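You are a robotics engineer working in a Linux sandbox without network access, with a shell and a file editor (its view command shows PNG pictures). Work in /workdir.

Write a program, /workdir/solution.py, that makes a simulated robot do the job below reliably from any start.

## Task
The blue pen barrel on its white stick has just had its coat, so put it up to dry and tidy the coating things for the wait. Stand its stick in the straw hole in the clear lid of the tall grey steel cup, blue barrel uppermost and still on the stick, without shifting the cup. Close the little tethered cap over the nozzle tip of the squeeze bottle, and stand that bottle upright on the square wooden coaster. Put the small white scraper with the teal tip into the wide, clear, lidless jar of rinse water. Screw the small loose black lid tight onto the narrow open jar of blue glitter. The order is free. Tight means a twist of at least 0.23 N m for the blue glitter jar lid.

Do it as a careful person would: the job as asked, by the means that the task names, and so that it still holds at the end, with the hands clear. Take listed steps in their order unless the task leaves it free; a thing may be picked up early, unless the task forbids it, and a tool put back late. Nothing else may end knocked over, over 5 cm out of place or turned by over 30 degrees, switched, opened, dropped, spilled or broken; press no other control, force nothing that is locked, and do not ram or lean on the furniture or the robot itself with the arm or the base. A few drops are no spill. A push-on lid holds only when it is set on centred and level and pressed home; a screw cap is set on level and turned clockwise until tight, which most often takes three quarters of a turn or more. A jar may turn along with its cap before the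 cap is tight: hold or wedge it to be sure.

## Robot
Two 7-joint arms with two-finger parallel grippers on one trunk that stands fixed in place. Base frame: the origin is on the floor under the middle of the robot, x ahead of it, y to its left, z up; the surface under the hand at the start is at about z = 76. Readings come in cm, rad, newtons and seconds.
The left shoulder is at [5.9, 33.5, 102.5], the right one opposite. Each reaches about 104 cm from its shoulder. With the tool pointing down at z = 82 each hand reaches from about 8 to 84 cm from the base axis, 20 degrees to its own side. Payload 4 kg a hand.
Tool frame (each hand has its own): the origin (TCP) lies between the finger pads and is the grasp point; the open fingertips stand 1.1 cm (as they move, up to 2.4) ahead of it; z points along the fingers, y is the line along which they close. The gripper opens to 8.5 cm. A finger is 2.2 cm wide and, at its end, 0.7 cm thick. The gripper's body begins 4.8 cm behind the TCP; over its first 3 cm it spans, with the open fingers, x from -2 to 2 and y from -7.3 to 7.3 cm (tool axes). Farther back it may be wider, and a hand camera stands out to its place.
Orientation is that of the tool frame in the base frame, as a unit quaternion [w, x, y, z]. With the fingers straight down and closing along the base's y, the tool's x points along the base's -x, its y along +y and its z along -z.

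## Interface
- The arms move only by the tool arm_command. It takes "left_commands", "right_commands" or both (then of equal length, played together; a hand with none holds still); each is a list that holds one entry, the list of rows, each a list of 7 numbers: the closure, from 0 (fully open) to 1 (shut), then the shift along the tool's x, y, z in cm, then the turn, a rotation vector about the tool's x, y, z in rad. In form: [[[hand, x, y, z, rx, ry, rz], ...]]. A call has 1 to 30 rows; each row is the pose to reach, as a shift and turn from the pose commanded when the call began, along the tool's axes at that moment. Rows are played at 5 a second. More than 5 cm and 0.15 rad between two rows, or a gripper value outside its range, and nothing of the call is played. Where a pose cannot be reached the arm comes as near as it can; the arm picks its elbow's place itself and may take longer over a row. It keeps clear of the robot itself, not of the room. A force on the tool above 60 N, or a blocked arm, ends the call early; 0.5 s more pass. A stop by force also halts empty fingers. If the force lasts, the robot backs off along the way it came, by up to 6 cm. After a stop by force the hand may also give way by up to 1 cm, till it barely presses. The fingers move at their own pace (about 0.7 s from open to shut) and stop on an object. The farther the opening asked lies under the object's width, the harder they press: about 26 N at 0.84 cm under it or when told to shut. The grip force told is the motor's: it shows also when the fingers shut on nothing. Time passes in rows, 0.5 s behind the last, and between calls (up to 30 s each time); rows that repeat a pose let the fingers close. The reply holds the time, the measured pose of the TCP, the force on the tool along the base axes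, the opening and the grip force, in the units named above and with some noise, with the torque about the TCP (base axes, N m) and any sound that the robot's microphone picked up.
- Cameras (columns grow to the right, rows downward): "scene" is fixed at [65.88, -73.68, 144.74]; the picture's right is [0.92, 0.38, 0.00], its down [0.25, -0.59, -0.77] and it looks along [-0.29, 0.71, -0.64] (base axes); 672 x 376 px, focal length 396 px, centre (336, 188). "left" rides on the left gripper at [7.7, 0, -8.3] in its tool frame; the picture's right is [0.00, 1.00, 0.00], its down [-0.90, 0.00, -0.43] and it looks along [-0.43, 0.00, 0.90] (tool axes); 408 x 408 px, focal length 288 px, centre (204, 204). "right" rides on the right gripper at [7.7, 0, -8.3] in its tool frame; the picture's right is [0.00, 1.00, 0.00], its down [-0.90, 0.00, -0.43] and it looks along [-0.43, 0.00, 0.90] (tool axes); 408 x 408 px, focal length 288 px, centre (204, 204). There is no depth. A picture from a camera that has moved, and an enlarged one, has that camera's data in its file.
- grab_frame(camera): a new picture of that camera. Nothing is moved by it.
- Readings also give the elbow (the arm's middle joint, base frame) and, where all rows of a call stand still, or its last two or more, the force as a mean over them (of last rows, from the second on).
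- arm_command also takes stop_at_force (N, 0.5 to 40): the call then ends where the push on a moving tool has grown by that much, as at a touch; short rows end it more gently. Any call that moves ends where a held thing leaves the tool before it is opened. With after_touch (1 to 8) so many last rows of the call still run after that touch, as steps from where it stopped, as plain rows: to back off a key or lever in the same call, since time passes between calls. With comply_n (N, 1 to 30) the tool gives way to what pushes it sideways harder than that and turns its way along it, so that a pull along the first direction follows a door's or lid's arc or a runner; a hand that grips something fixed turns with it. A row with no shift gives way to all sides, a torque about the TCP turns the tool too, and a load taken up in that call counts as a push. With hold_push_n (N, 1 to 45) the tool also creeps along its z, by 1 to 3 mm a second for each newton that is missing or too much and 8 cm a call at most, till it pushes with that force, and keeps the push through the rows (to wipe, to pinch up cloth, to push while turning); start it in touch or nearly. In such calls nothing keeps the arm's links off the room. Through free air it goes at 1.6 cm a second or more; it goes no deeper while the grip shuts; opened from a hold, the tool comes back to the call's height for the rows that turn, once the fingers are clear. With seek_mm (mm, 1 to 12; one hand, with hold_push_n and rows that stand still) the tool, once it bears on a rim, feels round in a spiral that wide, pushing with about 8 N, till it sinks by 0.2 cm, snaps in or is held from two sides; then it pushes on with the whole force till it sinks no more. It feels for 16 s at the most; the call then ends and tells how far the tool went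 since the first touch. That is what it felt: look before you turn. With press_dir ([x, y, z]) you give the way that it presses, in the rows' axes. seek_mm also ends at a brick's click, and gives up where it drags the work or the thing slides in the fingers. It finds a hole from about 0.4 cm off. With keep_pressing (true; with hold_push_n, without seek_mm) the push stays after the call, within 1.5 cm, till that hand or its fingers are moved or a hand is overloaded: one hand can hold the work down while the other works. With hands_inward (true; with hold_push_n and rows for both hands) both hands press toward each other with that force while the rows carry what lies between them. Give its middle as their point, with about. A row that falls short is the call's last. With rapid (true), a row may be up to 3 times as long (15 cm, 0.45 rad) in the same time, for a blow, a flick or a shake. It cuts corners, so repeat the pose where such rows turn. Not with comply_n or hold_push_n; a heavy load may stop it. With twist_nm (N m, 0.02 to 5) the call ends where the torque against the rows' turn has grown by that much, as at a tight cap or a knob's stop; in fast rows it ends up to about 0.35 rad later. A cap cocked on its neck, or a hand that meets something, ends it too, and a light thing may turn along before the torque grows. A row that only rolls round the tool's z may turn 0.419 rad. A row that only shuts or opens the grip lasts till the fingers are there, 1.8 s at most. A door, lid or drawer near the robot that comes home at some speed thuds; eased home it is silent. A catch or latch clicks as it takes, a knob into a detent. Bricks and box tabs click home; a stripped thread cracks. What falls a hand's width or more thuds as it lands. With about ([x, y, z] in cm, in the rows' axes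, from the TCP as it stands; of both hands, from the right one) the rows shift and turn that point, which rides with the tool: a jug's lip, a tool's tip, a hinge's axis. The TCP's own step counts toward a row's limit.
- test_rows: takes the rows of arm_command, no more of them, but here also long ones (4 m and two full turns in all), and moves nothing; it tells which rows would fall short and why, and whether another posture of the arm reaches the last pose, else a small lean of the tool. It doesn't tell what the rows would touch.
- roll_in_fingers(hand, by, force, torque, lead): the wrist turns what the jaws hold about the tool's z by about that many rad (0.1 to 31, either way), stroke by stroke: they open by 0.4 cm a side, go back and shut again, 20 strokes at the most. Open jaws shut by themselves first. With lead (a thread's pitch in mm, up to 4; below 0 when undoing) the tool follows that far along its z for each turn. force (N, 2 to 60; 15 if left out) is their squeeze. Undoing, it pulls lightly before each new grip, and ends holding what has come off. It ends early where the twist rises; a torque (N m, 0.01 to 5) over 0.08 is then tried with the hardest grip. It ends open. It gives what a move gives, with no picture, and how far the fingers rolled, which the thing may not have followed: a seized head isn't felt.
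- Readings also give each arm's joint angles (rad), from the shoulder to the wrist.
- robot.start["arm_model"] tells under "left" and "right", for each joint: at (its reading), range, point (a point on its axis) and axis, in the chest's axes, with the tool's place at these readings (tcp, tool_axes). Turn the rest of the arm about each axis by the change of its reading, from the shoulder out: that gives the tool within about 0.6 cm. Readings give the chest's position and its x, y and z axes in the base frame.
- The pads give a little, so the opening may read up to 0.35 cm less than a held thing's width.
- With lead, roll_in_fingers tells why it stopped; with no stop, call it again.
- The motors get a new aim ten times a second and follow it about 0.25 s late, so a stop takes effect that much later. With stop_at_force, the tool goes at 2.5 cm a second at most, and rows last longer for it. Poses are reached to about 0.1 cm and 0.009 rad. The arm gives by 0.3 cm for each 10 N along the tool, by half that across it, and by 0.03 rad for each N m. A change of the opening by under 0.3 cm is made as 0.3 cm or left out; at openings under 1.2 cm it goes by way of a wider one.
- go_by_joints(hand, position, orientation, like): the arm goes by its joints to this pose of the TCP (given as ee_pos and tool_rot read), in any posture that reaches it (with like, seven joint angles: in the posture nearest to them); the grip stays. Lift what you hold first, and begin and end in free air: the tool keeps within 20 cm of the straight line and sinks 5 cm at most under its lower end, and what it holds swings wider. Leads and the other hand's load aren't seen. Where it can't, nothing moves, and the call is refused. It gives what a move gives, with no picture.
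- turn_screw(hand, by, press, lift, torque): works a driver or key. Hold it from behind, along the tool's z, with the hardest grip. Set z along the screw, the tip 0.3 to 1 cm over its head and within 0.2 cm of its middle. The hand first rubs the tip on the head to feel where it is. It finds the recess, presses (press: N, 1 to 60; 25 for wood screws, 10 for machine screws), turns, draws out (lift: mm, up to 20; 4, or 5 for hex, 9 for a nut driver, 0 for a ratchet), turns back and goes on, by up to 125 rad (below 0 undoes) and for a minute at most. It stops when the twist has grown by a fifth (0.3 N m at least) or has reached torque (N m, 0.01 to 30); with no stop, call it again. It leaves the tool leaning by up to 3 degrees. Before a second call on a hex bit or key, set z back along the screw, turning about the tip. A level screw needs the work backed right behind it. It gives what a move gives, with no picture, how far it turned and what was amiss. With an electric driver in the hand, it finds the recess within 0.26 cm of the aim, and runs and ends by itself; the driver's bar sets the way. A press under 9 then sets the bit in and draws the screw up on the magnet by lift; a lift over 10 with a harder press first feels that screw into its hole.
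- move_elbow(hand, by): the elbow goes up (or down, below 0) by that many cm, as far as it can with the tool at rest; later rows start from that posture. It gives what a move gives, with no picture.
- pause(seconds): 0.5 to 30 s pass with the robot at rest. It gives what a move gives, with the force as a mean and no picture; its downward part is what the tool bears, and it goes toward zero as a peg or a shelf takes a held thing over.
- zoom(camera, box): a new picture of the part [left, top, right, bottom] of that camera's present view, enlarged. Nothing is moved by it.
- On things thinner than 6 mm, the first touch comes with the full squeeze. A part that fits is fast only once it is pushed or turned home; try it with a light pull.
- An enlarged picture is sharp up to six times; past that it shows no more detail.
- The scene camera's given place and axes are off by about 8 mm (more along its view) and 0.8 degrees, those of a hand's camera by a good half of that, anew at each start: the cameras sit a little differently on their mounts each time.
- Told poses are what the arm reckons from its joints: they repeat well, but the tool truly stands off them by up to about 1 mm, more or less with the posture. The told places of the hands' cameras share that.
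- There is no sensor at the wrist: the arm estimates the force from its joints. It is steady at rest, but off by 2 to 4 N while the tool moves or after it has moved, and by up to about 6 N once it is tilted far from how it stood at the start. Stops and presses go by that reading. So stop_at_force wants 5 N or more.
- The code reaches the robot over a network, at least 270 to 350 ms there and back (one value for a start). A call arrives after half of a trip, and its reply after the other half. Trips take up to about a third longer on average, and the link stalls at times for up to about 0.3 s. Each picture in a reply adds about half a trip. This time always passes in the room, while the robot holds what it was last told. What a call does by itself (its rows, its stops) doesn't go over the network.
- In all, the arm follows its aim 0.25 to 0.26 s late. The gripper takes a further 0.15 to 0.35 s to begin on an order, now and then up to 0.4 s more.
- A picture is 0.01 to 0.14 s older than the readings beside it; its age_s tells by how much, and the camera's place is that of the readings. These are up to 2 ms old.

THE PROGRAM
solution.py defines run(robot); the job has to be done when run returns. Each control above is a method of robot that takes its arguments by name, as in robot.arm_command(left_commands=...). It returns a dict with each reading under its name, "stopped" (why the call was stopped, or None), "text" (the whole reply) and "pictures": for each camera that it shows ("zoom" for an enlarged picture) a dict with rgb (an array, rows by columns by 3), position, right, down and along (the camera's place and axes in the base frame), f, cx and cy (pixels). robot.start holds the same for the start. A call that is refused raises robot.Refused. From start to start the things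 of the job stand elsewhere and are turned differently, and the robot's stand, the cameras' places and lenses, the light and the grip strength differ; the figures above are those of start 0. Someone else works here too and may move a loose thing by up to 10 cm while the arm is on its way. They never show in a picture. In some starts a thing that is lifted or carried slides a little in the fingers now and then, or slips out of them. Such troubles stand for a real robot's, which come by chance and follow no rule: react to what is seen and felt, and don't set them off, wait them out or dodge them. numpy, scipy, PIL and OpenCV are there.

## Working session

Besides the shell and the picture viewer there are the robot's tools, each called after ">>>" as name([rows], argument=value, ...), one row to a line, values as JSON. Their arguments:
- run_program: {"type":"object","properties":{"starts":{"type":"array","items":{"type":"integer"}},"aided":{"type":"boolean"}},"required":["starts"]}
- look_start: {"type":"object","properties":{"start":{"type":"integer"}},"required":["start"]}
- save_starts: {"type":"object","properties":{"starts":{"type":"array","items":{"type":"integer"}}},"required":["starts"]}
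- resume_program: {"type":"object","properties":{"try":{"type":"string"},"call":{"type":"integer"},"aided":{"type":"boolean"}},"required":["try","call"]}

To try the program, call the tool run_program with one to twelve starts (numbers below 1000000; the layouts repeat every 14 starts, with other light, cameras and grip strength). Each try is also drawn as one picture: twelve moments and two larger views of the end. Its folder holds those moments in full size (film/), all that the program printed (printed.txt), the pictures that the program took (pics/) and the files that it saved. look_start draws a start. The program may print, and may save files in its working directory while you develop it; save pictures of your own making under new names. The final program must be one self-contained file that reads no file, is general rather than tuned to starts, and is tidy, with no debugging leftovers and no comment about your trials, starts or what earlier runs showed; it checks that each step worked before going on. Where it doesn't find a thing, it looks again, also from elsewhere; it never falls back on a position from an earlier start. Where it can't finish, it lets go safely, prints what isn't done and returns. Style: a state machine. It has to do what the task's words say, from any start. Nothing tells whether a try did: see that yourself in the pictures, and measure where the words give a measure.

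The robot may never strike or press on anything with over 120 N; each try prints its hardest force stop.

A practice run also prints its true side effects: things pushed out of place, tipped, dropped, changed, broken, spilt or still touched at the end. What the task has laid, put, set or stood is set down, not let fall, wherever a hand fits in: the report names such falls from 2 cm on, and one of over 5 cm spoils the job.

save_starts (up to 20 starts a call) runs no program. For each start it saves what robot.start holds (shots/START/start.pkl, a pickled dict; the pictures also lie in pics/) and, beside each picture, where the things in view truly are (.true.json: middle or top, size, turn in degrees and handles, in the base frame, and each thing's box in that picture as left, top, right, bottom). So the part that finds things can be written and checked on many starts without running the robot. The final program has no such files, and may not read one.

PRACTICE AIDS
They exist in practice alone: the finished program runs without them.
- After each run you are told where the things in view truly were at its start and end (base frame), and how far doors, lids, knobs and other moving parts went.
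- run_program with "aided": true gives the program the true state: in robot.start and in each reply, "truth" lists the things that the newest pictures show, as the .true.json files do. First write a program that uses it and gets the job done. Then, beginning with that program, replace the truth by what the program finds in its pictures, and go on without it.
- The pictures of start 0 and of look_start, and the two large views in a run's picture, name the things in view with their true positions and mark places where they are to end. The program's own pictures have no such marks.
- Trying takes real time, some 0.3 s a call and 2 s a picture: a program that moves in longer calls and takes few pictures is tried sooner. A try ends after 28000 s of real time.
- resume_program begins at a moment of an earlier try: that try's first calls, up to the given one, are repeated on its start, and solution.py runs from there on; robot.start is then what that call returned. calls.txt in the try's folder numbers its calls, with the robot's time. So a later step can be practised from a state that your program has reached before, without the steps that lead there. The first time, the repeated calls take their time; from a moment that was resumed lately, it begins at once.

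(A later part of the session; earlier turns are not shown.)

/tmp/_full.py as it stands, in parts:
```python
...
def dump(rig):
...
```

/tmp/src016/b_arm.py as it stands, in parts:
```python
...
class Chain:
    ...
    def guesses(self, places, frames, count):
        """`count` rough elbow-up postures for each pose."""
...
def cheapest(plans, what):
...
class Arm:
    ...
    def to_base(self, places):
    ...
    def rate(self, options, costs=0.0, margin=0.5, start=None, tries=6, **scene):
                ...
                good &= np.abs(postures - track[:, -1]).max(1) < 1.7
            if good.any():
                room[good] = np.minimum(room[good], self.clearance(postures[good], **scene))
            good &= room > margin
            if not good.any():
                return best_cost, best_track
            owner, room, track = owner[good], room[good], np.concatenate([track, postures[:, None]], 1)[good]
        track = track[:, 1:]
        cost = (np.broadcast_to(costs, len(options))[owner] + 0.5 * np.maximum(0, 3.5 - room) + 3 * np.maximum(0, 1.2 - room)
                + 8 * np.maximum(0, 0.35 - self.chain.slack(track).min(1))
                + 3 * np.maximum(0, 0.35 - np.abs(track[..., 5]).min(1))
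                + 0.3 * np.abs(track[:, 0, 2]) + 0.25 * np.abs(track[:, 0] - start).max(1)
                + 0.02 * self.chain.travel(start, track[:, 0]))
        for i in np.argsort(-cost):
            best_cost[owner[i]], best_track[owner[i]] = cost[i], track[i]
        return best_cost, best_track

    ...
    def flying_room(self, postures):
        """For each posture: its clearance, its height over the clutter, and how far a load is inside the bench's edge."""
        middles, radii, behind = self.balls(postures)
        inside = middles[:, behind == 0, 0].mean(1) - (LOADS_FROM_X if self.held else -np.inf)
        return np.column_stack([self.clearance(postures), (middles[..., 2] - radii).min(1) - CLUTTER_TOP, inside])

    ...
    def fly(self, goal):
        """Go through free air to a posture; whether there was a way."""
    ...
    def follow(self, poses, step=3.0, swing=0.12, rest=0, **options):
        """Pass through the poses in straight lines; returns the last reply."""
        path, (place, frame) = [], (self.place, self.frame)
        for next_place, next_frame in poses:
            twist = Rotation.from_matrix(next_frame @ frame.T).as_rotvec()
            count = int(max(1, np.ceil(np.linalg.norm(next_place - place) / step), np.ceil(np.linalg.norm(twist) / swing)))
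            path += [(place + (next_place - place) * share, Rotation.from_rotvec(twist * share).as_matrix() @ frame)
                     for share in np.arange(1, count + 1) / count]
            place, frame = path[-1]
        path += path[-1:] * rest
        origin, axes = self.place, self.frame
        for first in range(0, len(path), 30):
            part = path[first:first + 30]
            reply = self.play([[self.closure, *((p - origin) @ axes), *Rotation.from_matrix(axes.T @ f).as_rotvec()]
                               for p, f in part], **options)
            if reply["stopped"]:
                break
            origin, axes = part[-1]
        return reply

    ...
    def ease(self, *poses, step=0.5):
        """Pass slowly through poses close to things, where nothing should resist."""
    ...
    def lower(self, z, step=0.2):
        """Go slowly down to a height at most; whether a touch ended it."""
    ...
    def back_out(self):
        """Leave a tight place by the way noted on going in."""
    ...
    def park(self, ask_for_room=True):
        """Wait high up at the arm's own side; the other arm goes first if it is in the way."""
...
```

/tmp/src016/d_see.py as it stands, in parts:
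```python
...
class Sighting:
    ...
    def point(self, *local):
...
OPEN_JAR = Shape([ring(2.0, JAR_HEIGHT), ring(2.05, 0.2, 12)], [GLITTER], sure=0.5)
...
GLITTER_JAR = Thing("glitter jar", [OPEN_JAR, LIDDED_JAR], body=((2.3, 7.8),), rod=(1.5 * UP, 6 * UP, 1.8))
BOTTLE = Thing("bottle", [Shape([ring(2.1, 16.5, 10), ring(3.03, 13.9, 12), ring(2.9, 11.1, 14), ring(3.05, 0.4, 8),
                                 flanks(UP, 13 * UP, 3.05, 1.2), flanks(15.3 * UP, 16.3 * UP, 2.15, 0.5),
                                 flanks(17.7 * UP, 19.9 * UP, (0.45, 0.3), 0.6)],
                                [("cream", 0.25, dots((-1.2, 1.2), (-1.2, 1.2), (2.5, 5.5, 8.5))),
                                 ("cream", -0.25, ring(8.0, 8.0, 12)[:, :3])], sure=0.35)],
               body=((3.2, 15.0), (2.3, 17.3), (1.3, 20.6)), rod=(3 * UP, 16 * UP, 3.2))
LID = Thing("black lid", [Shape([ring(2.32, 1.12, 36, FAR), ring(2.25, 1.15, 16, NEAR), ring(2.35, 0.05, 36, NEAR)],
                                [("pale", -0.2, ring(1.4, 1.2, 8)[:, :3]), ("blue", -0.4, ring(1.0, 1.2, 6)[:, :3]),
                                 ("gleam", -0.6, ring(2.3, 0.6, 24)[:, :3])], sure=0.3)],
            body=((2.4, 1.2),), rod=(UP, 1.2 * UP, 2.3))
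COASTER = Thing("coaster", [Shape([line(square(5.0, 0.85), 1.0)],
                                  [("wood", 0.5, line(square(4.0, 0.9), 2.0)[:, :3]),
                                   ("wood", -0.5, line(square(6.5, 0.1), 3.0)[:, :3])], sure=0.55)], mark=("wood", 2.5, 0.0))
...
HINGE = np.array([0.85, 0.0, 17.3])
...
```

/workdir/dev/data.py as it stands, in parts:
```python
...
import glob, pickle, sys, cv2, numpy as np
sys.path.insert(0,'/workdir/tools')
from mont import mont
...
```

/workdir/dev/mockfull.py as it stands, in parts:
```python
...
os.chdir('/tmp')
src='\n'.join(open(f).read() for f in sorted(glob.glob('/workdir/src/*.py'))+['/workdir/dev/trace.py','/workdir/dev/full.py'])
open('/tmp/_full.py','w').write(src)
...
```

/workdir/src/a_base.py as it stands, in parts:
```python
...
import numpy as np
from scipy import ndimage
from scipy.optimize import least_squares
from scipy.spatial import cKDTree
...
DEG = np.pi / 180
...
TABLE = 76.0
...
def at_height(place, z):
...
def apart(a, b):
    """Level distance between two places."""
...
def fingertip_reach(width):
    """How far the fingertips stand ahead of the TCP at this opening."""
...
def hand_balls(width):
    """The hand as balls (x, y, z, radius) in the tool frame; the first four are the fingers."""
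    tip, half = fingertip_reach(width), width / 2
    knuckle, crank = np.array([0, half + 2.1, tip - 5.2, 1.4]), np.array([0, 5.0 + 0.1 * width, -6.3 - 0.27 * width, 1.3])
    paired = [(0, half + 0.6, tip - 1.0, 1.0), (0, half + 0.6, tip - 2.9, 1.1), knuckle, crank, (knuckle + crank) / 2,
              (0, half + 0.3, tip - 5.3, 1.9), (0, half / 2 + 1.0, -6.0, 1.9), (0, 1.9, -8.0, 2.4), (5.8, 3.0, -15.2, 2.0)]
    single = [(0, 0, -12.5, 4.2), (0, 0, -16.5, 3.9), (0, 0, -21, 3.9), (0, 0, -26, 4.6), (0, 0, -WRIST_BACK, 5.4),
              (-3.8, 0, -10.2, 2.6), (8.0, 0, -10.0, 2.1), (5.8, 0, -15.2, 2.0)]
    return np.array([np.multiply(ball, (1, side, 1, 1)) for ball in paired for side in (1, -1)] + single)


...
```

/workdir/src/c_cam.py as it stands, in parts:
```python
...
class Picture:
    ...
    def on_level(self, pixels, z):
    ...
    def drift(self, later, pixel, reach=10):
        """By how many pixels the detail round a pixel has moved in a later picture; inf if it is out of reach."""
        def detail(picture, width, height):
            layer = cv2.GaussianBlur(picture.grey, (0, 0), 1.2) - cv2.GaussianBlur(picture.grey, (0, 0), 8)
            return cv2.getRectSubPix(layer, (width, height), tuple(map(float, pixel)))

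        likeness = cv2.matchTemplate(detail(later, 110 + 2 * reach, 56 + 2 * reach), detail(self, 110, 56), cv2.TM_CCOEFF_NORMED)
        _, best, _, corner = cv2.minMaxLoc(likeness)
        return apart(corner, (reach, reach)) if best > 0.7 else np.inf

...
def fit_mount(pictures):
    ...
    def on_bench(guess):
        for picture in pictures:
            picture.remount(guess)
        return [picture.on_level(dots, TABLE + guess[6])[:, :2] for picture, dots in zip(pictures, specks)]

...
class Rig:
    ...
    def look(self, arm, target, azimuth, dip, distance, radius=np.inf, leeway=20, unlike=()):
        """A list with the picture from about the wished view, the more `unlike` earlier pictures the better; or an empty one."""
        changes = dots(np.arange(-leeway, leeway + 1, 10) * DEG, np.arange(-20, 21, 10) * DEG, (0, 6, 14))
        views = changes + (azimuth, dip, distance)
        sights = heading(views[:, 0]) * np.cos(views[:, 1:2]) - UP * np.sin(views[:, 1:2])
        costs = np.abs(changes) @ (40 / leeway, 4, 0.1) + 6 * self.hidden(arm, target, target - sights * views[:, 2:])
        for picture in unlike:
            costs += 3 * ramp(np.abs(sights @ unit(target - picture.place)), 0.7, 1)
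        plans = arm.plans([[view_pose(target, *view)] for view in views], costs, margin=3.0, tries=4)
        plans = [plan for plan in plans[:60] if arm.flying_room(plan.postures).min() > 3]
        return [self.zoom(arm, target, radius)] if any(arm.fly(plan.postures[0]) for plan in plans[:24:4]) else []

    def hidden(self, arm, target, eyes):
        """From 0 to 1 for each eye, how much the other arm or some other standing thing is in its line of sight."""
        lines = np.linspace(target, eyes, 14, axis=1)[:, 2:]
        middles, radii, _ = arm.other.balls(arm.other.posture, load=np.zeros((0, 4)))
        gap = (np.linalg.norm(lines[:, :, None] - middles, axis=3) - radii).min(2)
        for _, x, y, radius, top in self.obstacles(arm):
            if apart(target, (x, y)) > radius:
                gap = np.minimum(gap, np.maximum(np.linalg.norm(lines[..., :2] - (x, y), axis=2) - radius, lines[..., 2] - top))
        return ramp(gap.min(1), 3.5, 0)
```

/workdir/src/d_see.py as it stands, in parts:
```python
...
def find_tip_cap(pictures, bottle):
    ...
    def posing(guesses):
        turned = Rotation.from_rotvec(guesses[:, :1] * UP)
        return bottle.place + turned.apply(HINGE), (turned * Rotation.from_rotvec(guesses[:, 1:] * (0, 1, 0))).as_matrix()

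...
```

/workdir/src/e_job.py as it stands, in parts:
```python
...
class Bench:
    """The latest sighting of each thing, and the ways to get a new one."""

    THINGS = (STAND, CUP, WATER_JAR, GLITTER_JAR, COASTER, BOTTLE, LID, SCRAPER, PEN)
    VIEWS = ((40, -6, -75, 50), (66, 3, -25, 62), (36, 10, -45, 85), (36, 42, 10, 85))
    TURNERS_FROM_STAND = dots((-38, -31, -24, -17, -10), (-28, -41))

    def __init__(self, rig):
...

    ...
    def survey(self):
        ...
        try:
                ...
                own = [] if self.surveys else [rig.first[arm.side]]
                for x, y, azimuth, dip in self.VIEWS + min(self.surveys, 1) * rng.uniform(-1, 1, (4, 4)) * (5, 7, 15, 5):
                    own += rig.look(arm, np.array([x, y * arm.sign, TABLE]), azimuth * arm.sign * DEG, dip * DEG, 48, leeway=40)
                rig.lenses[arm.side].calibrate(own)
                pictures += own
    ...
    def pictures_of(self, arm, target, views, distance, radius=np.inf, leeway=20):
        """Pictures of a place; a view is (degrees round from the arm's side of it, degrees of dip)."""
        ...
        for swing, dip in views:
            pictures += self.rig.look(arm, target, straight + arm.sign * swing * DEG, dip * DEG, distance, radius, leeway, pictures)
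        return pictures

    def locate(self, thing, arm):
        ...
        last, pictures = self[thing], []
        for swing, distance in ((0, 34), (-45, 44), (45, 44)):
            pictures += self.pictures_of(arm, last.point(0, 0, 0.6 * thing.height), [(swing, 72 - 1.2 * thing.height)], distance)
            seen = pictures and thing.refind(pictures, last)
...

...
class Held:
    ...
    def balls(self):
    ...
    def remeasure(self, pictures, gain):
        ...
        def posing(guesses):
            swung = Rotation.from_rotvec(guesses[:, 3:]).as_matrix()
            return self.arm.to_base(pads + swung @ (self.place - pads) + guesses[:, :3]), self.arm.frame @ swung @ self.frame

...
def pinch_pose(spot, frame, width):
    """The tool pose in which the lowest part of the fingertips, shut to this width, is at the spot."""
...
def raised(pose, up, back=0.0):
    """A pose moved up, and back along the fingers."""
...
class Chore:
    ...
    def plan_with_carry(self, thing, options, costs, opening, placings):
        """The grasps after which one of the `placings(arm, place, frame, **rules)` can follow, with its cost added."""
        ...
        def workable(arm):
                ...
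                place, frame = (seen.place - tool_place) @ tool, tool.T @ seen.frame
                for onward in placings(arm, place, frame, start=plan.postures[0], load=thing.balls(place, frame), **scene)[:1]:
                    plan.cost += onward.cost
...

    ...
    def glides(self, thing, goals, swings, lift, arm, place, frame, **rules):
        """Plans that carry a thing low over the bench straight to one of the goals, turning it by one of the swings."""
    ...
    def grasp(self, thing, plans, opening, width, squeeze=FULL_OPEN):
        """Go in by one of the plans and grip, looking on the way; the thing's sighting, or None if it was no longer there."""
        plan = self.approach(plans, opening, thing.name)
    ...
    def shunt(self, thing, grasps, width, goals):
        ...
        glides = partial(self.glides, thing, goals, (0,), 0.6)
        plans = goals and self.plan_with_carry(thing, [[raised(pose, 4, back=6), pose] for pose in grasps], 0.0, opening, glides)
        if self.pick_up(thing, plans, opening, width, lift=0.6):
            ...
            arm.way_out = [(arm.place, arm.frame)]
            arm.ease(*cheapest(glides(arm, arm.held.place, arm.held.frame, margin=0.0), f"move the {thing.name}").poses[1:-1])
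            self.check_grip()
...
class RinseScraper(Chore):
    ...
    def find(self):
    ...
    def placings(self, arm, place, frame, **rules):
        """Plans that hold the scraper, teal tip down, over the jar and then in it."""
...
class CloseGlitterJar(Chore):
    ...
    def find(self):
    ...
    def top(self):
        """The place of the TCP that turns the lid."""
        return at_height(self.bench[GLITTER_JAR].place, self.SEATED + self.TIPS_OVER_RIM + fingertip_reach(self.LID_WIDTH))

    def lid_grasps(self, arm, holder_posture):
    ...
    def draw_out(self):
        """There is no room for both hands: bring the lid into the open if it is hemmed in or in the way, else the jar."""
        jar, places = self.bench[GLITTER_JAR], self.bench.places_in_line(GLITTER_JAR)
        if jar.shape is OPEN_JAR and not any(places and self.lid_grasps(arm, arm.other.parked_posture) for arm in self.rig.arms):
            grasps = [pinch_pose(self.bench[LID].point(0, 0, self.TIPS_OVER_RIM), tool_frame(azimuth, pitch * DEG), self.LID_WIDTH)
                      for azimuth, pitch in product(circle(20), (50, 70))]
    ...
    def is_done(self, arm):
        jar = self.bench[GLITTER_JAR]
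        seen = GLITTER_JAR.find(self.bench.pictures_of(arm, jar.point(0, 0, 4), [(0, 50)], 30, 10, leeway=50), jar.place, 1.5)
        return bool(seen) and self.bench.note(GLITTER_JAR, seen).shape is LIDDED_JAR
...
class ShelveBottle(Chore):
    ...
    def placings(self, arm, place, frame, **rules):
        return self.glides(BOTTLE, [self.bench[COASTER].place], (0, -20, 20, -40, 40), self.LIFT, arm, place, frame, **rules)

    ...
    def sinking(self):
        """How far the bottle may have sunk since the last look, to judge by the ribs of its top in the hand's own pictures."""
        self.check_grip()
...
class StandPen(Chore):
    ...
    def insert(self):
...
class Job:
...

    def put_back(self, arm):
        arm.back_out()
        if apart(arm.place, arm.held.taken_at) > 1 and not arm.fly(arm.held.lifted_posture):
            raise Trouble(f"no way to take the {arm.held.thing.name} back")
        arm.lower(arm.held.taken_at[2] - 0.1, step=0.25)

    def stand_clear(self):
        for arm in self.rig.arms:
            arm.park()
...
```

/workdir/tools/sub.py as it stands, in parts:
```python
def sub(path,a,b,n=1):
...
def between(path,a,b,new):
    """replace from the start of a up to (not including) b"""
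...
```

```bash
cd /workdir; cp -r src /tmp/src018; cat > /tmp/e.py <<'E'
import sys,ast,glob,io,tokenize; sys.path.insert(0,'/workdir/tools')
from sub import *
J='src/e_job.py'
sub('src/a_base.py','from scipy import ndimage\n','')
sub('src/a_base.py','knuckle, crank = np.array([0, half + 2.1, tip - 5.2, 1.4]), np.array(','knuckle = np.array([0, half + 2.1, tip - 5.2, 1.4])\n    crank = np.array(')
sub('src/b_arm.py',"For each posture: its clearance, its height over the clutter, and how far a load is inside the bench's edge.","For each posture: clearance, height over the clutter, and how far a load is inside the bench's edge.")
sub('src/b_arm.py','''            count = int(max(1, np.ceil(np.linalg.norm(next_place - place) / step), np.ceil(np.linalg.norm(twist) / swing)))''','''            count = int(np.ceil(max(1, np.linalg.norm(next_place - place) / step, np.linalg.norm(twist) / swing)))''')
sub('src/b_arm.py','''[owner] + 0.5 * np.maximum(0, 3.5 - room)''','''[owner]
                + 0.5 * np.maximum(0, 3.5 - room)''')
sub('src/c_cam.py',"A list with the picture from about the wished view, the more `unlike` earlier pictures the better; or an empty one.","A list with a picture from about the wished view, and `unlike` earlier ones; empty if out of reach.")
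sub('src/c_cam.py','''                gap = np.minimum(gap, np.maximum(np.linalg.norm(lines[..., :2] - (x, y), axis=2) - radius, lines[..., 2] - top))''','''                beside = np.linalg.norm(lines[..., :2] - (x, y), axis=2) - radius
                gap = np.minimum(gap, np.maximum(beside, lines[..., 2] - top))''')
sub('src/c_cam.py','''        likeness = cv2.matchTemplate(detail(later, 110 + 2 * reach, 56 + 2 * reach), detail(self, 110, 56), cv2.TM_CCOEFF_NORMED)
        _, best, _, corner = cv2.minMaxLoc(likeness)
''','''        patch, window = detail(self, 110, 56), detail(later, 110 + 2 * reach, 56 + 2 * reach)
        _, best, _, corner = cv2.minMaxLoc(cv2.matchTemplate(window, patch, cv2.TM_CCOEFF_NORMED))
''')
sub('src/c_cam.py','picture.on_level(dots, TABLE + guess[6])[:, :2] for picture, dots in','picture.on_level(pixels, TABLE + guess[6])[:, :2] for picture, pixels in')
sub('src/d_see.py','''        return bottle.place + turned.apply(HINGE), (turned * Rotation.from_rotvec(guesses[:, 1:] * (0, 1, 0))).as_matrix()''','''        opened = Rotation.from_rotvec(guesses[:, 1:] * (0, 1, 0))
        return bottle.place + turned.apply(HINGE), (turned * opened).as_matrix()''')
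sub(J,"Go in by one of the plans and grip, looking on the way; the thing's sighting, or None if it was no longer there.","Go in by one of the plans and grip, looking on the way; the thing's sighting, or None if it was gone.")
sub(J,"There is no room for both hands: bring the lid into the open if it is hemmed in or in the way, else the jar.","No room for both hands: bring the lid into the open if it is hemmed in or in the way, else the jar.")
sub(J,"How far the bottle may have sunk since the last look, to judge by the ribs of its top in the hand's own pictures.","How far the bottle may have sunk since the hand's last look at the ribs of its top.")
sub(J,'''            return self.arm.to_base(pads + swung @ (self.place - pads) + guesses[:, :3]), self.arm.frame @ swung @ self.frame''','''            places = pads + swung @ (self.place - pads) + guesses[:, :3]
            return self.arm.to_base(places), self.arm.frame @ swung @ self.frame''')
sub(J,'''                for x, y, azimuth, dip in self.VIEWS + min(self.surveys, 1) * rng.uniform(-1, 1, (4, 4)) * (5, 7, 15, 5):
                    own += rig.look(arm, np.array([x, y * arm.sign, TABLE]), azimuth * arm.sign * DEG, dip * DEG, 48, leeway=40)
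''','''                change = min(self.surveys, 1) * rng.uniform(-1, 1, (4, 4)) * (5, 7, 15, 5)
                for x, y, azimuth, dip in self.VIEWS + change:
                    target = np.array([x, y * arm.sign, TABLE])
                    own += rig.look(arm, target, azimuth * arm.sign * DEG, dip * DEG, 48, leeway=40)
''')
sub(J,'''            pictures += self.rig.look(arm, target, straight + arm.sign * swing * DEG, dip * DEG, distance, radius, leeway, pictures)''','''            azimuth = straight + arm.sign * swing * DEG
            pictures += self.rig.look(arm, target, azimuth, dip * DEG, distance, radius, leeway, pictures)''')
sub(J,'''        for swing, distance in ((0, 34), (-45, 44), (45, 44)):
            pictures += self.pictures_of(arm, last.point(0, 0, 0.6 * thing.height), [(swing, 72 - 1.2 * thing.height)], distance)''','''        focus, dip = last.point(0, 0, 0.6 * thing.height), 72 - 1.2 * thing.height
        for swing, distance in ((0, 34), (-45, 44), (45, 44)):
            pictures += self.pictures_of(arm, focus, [(swing, dip)], distance)''')
sub(J,'''                for onward in placings(arm, place, frame, start=plan.postures[0], load=thing.balls(place, frame), **scene)[:1]:''','''                load = thing.balls(place, frame)
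                for onward in placings(arm, place, frame, start=plan.postures[0], load=load, **scene)[:1]:''')
sub(J,'''        plans = goals and self.plan_with_carry(thing, [[raised(pose, 4, back=6), pose] for pose in grasps], 0.0, opening, glides)''','''        options = [[raised(pose, 4, back=6), pose] for pose in grasps]
        plans = goals and self.plan_with_carry(thing, options, 0.0, opening, glides)''')
sub(J,'''            arm.ease(*cheapest(glides(arm, arm.held.place, arm.held.frame, margin=0.0), f"move the {thing.name}").poses[1:-1])''','''            plan = cheapest(glides(arm, arm.held.place, arm.held.frame, margin=0.0), f"move the {thing.name}")
            arm.ease(*plan.poses[1:-1])''')
sub(J,'''        return at_height(self.bench[GLITTER_JAR].place, self.SEATED + self.TIPS_OVER_RIM + fingertip_reach(self.LID_WIDTH))''','''        z = self.SEATED + self.TIPS_OVER_RIM + fingertip_reach(self.LID_WIDTH)
        return at_height(self.bench[GLITTER_JAR].place, z)''')
sub(J,'''        if jar.shape is OPEN_JAR and not any(places and self.lid_grasps(arm, arm.other.parked_posture) for arm in self.rig.arms):
            grasps = [pinch_pose(self.bench[LID].point(0, 0, self.TIPS_OVER_RIM), tool_frame''','''        lid_is_handy = (places and self.lid_grasps(arm, arm.other.parked_posture) for arm in self.rig.arms)
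        if jar.shape is OPEN_JAR and not any(lid_is_handy):
            spot = self.bench[LID].point(0, 0, self.TIPS_OVER_RIM)
            grasps = [pinch_pose(spot, tool_frame''')
sub(J,'''        seen = GLITTER_JAR.find(self.bench.pictures_of(arm, jar.point(0, 0, 4), [(0, 50)], 30, 10, leeway=50), jar.place, 1.5)''','''        pictures = self.bench.pictures_of(arm, jar.point(0, 0, 4), [(0, 50)], 30, 10, leeway=50)
        seen = GLITTER_JAR.find(pictures, jar.place, 1.5)''')
sub(J,'''        return self.glides(BOTTLE, [self.bench[COASTER].place], (0, -20, 20, -40, 40), self.LIFT, arm, place, frame, **rules)''','''        goals, swings = [self.bench[COASTER].place], (0, -20, 20, -40, 40)
        return self.glides(BOTTLE, goals, swings, self.LIFT, arm, place, frame, **rules)''')
sub(J,'''    VIEWS = (''','''    # The left hand's views of the bench, mirrored for the right: (x, y, degrees of azimuth, degrees of dip).
    VIEWS = (''')
sub(J,'''    TURNERS_FROM_STAND = ''','''    # The room that the tumbler turners take beside the phone stand.
    TURNERS_FROM_STAND = ''')
between(J,'''    def put_back(self, arm):''','''        arm.lower(arm.held.taken_at[2] - 0.1''','''    def put_back(self, arm):
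        """Set the held thing down where it was taken or, if no way leads there, gently on what is below."""
        arm.back_out()
        if not arm.other.way_out:
            arm.other.park()
        if apart(arm.place, arm.held.taken_at) > 1:
            arm.fly(arm.held.lifted_posture)
''')
# wrap what is left at the shallowest comma or 'for'
for f in sorted(glob.glob('/workdir/src/*.py')):
    s=open(f).read(); tree=ast.dump(ast.parse(s))
    while True:
        L=s.split('\n'); long=[i for i,l in enumerate(L) if len(l)>120]
        if not long: break
        i=long[0]; stack=[]; cands=[]; prev=None
        for t in tokenize.generate_tokens(io.StringIO(s).readline):
            if t.start[0]==i+1 and stack and prev and prev.start[0]==i+1 and 45<t.start[1]<=121:
                if t.string=='for': cands.append((len(stack)-.5,t.start[1],t.start[1],stack[-1]))
                elif prev.string==',': cands.append((len(stack),-t.start[1],t.start[1],stack[-1]))
            if t.type==tokenize.OP and t.string in '([{': stack.append(t.end[1])
            if t.type==tokenize.OP and t.string in ')]}': stack.pop()
            prev=t
        _,_,c,ind=min(cands); L[i:i+1]=[L[i][:c].rstrip(),' '*ind+L[i][c:]]; print(L[i]+'\n'+L[i+1]+'\n'+L[i+2][:70]+'\n--'); s='\n'.join(L)
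    assert ast.dump(ast.parse(s))==tree; open(f,'w').write(s)
E
python3 /tmp/e.py
```

```text
< truncated: earlier output is in /tmp/bash_jobs.1000/be0e6164368b/stdout >
                            
--
        grips = self.rig.plans([[raised(pose, 10, back=2), pose] for pose in poses], [0.06 * way[1] for way in ways], 14,
                               
                               
--
        grips = self.rig.plans([[raised(pose, 10, back=2), pose] for pose in poses], [0.06 * way[1] for way in ways], 14,
                               
                               
--
        grips = self.rig.plans([[raised(pose, 10, back=2), pose] for pose in poses], [0.06 * way[1] for way in ways], 14,
                               
                               
--
        grips = self.rig.plans([[raised(pose, 10, back=2), pose] for pose in poses], [0.06 * way[1] for way in ways], 14,
                               
                               
--
        grips = self.rig.plans([[raised(pose, 10, back=2), pose] for pose in poses], [0.06 * way[1] for way in ways], 14,
                               
                               
--
        grips = self.rig.plans([[raised(pose, 10, back=2), pose] for pose in poses], [0.06 * way[1] for way in ways], 14,
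                               
                               
--
        grips = self.rig.plans([[raised(pose, 10, back=2), pose] for pose in poses], [0.06 * way[1] for way in ways], 14,
                               
                               
--
        grips = self.rig.plans([[raised(pose, 10, back=2), pose] for pose in poses], [0.06 * way[1] for way in ways], 14,
                               
                               
--
        grips = self.rig.plans([[raised(pose, 10, back=2), pose] for pose in poses], [0.06 * way[1] for way in ways], 14,
                               
                               
--
        grips = self.rig.plans([[raised(pose, 10, back=2), pose] for pose in poses], [0.06 * way[1] for way in ways], 14,
                               
                               
--
        grips = self.rig.plans([[raised(pose, 10, back=2), pose] for pose in poses], [0.06 * way[1] for way in ways], 14,
                               
                               
--
        grips = self.rig.plans([[raised(pose, 10, back=2), pose] for pose in poses], [0.06 * way[1] for way in ways], 14,
                               
                               
--
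        grips = self.rig.plans([[raised(pose, 10, back=2), pose] for pose in poses], [0.06 * way[1] for way in ways], 14,
                               
                               
--
        grips = self.rig.plans([[raised(pose, 10, back=2), pose] for pose in poses], [0.06 * way[1] for way in ways], 14,
                               
                               
--
        grips = self.rig.plans([[raised(pose, 10, back=2), pose] for pose in poses], [0.06 * way[1] for way in ways], 14,
                               
                               
--
        grips = self.rig.plans([[raised(pose, 10, back=2), pose] for pose in poses], [0.06 * way[1] for way in ways], 14,
                               
                               
--
        grips = self.rig.plans([[raised(pose, 10, back=2), pose] for pose in poses], [0.06 * way[1] for way in ways], 14,
                               
                               
--
        grips = self.rig.plans([[raised(pose, 10, back=2), pose] for pose in poses], [0.06 * way[1] for way in ways], 14,
                               
                               
--
        grips = self.rig.plans([[raised(pose, 10, back=2), pose] for pose in poses], [0.06 * way[1] for way in ways], 14,
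                               
                               
--
        grips = self.rig.plans([[raised(pose, 10, back=2), pose] for pose in poses], [0.06 * way[1] for way in ways], 14,
                               
                               
--
        grips = self.rig.plans([[raised(pose, 10, back=2), pose] for pose in poses], [0.06 * way[1] for way in ways], 14,
                               
                               
--
Still running in the background as job /tmp/bash_jobs.1000/be0e6164368b (pid 15491).
```

```bash
if [ -f /tmp/bash_jobs.1000/be0e6164368b/pid ]; then kill -- -$(cat /tmp/bash_jobs.1000/be0e6164368b/pid) 2>&1; sleep 1; rm -f /tmp/bash_jobs.1000/be0e6164368b/stdout; fi; ps aux | grep -E "e\.py|python" | head; df -h /tmp /workdir; cd /workdir; wc -l src/*.py; awk 'length>120 {print FILENAME": "FNR": "length}' src/*.py
```

```text
agent    15495 99.8  0.0      0     0 ?        Z    07:00   9:53 [python3.13] <defunct>
agent    15519  0.0  0.0   4320  2632 ?        S    07:10   0:00 grep -E e\.py|python
Filesystem      Size  Used Avail Use% Mounted on
/dev/vda        252G  3.9G   78G   5% /
/dev/vda        252G  3.9G   78G   5% /
  135 src/a_base.py
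  356 src/b_arm.py
  246 src/c_cam.py
  267 src/d_see.py
  914 src/e_job.py
 1918 total
src/e_job.py: 22: 132
src/e_job.py: 60: 125
src/e_job.py: 159: 123
src/e_job.py: 359: 124
src/e_job.py: 414: 123
src/e_job.py: 458: 129
src/e_job.py: 482: 141
src/e_job.py: 483: 121
src/e_job.py: 687: 123
src/e_job.py: 783: 137
src/e_job.py: 830: 123
```

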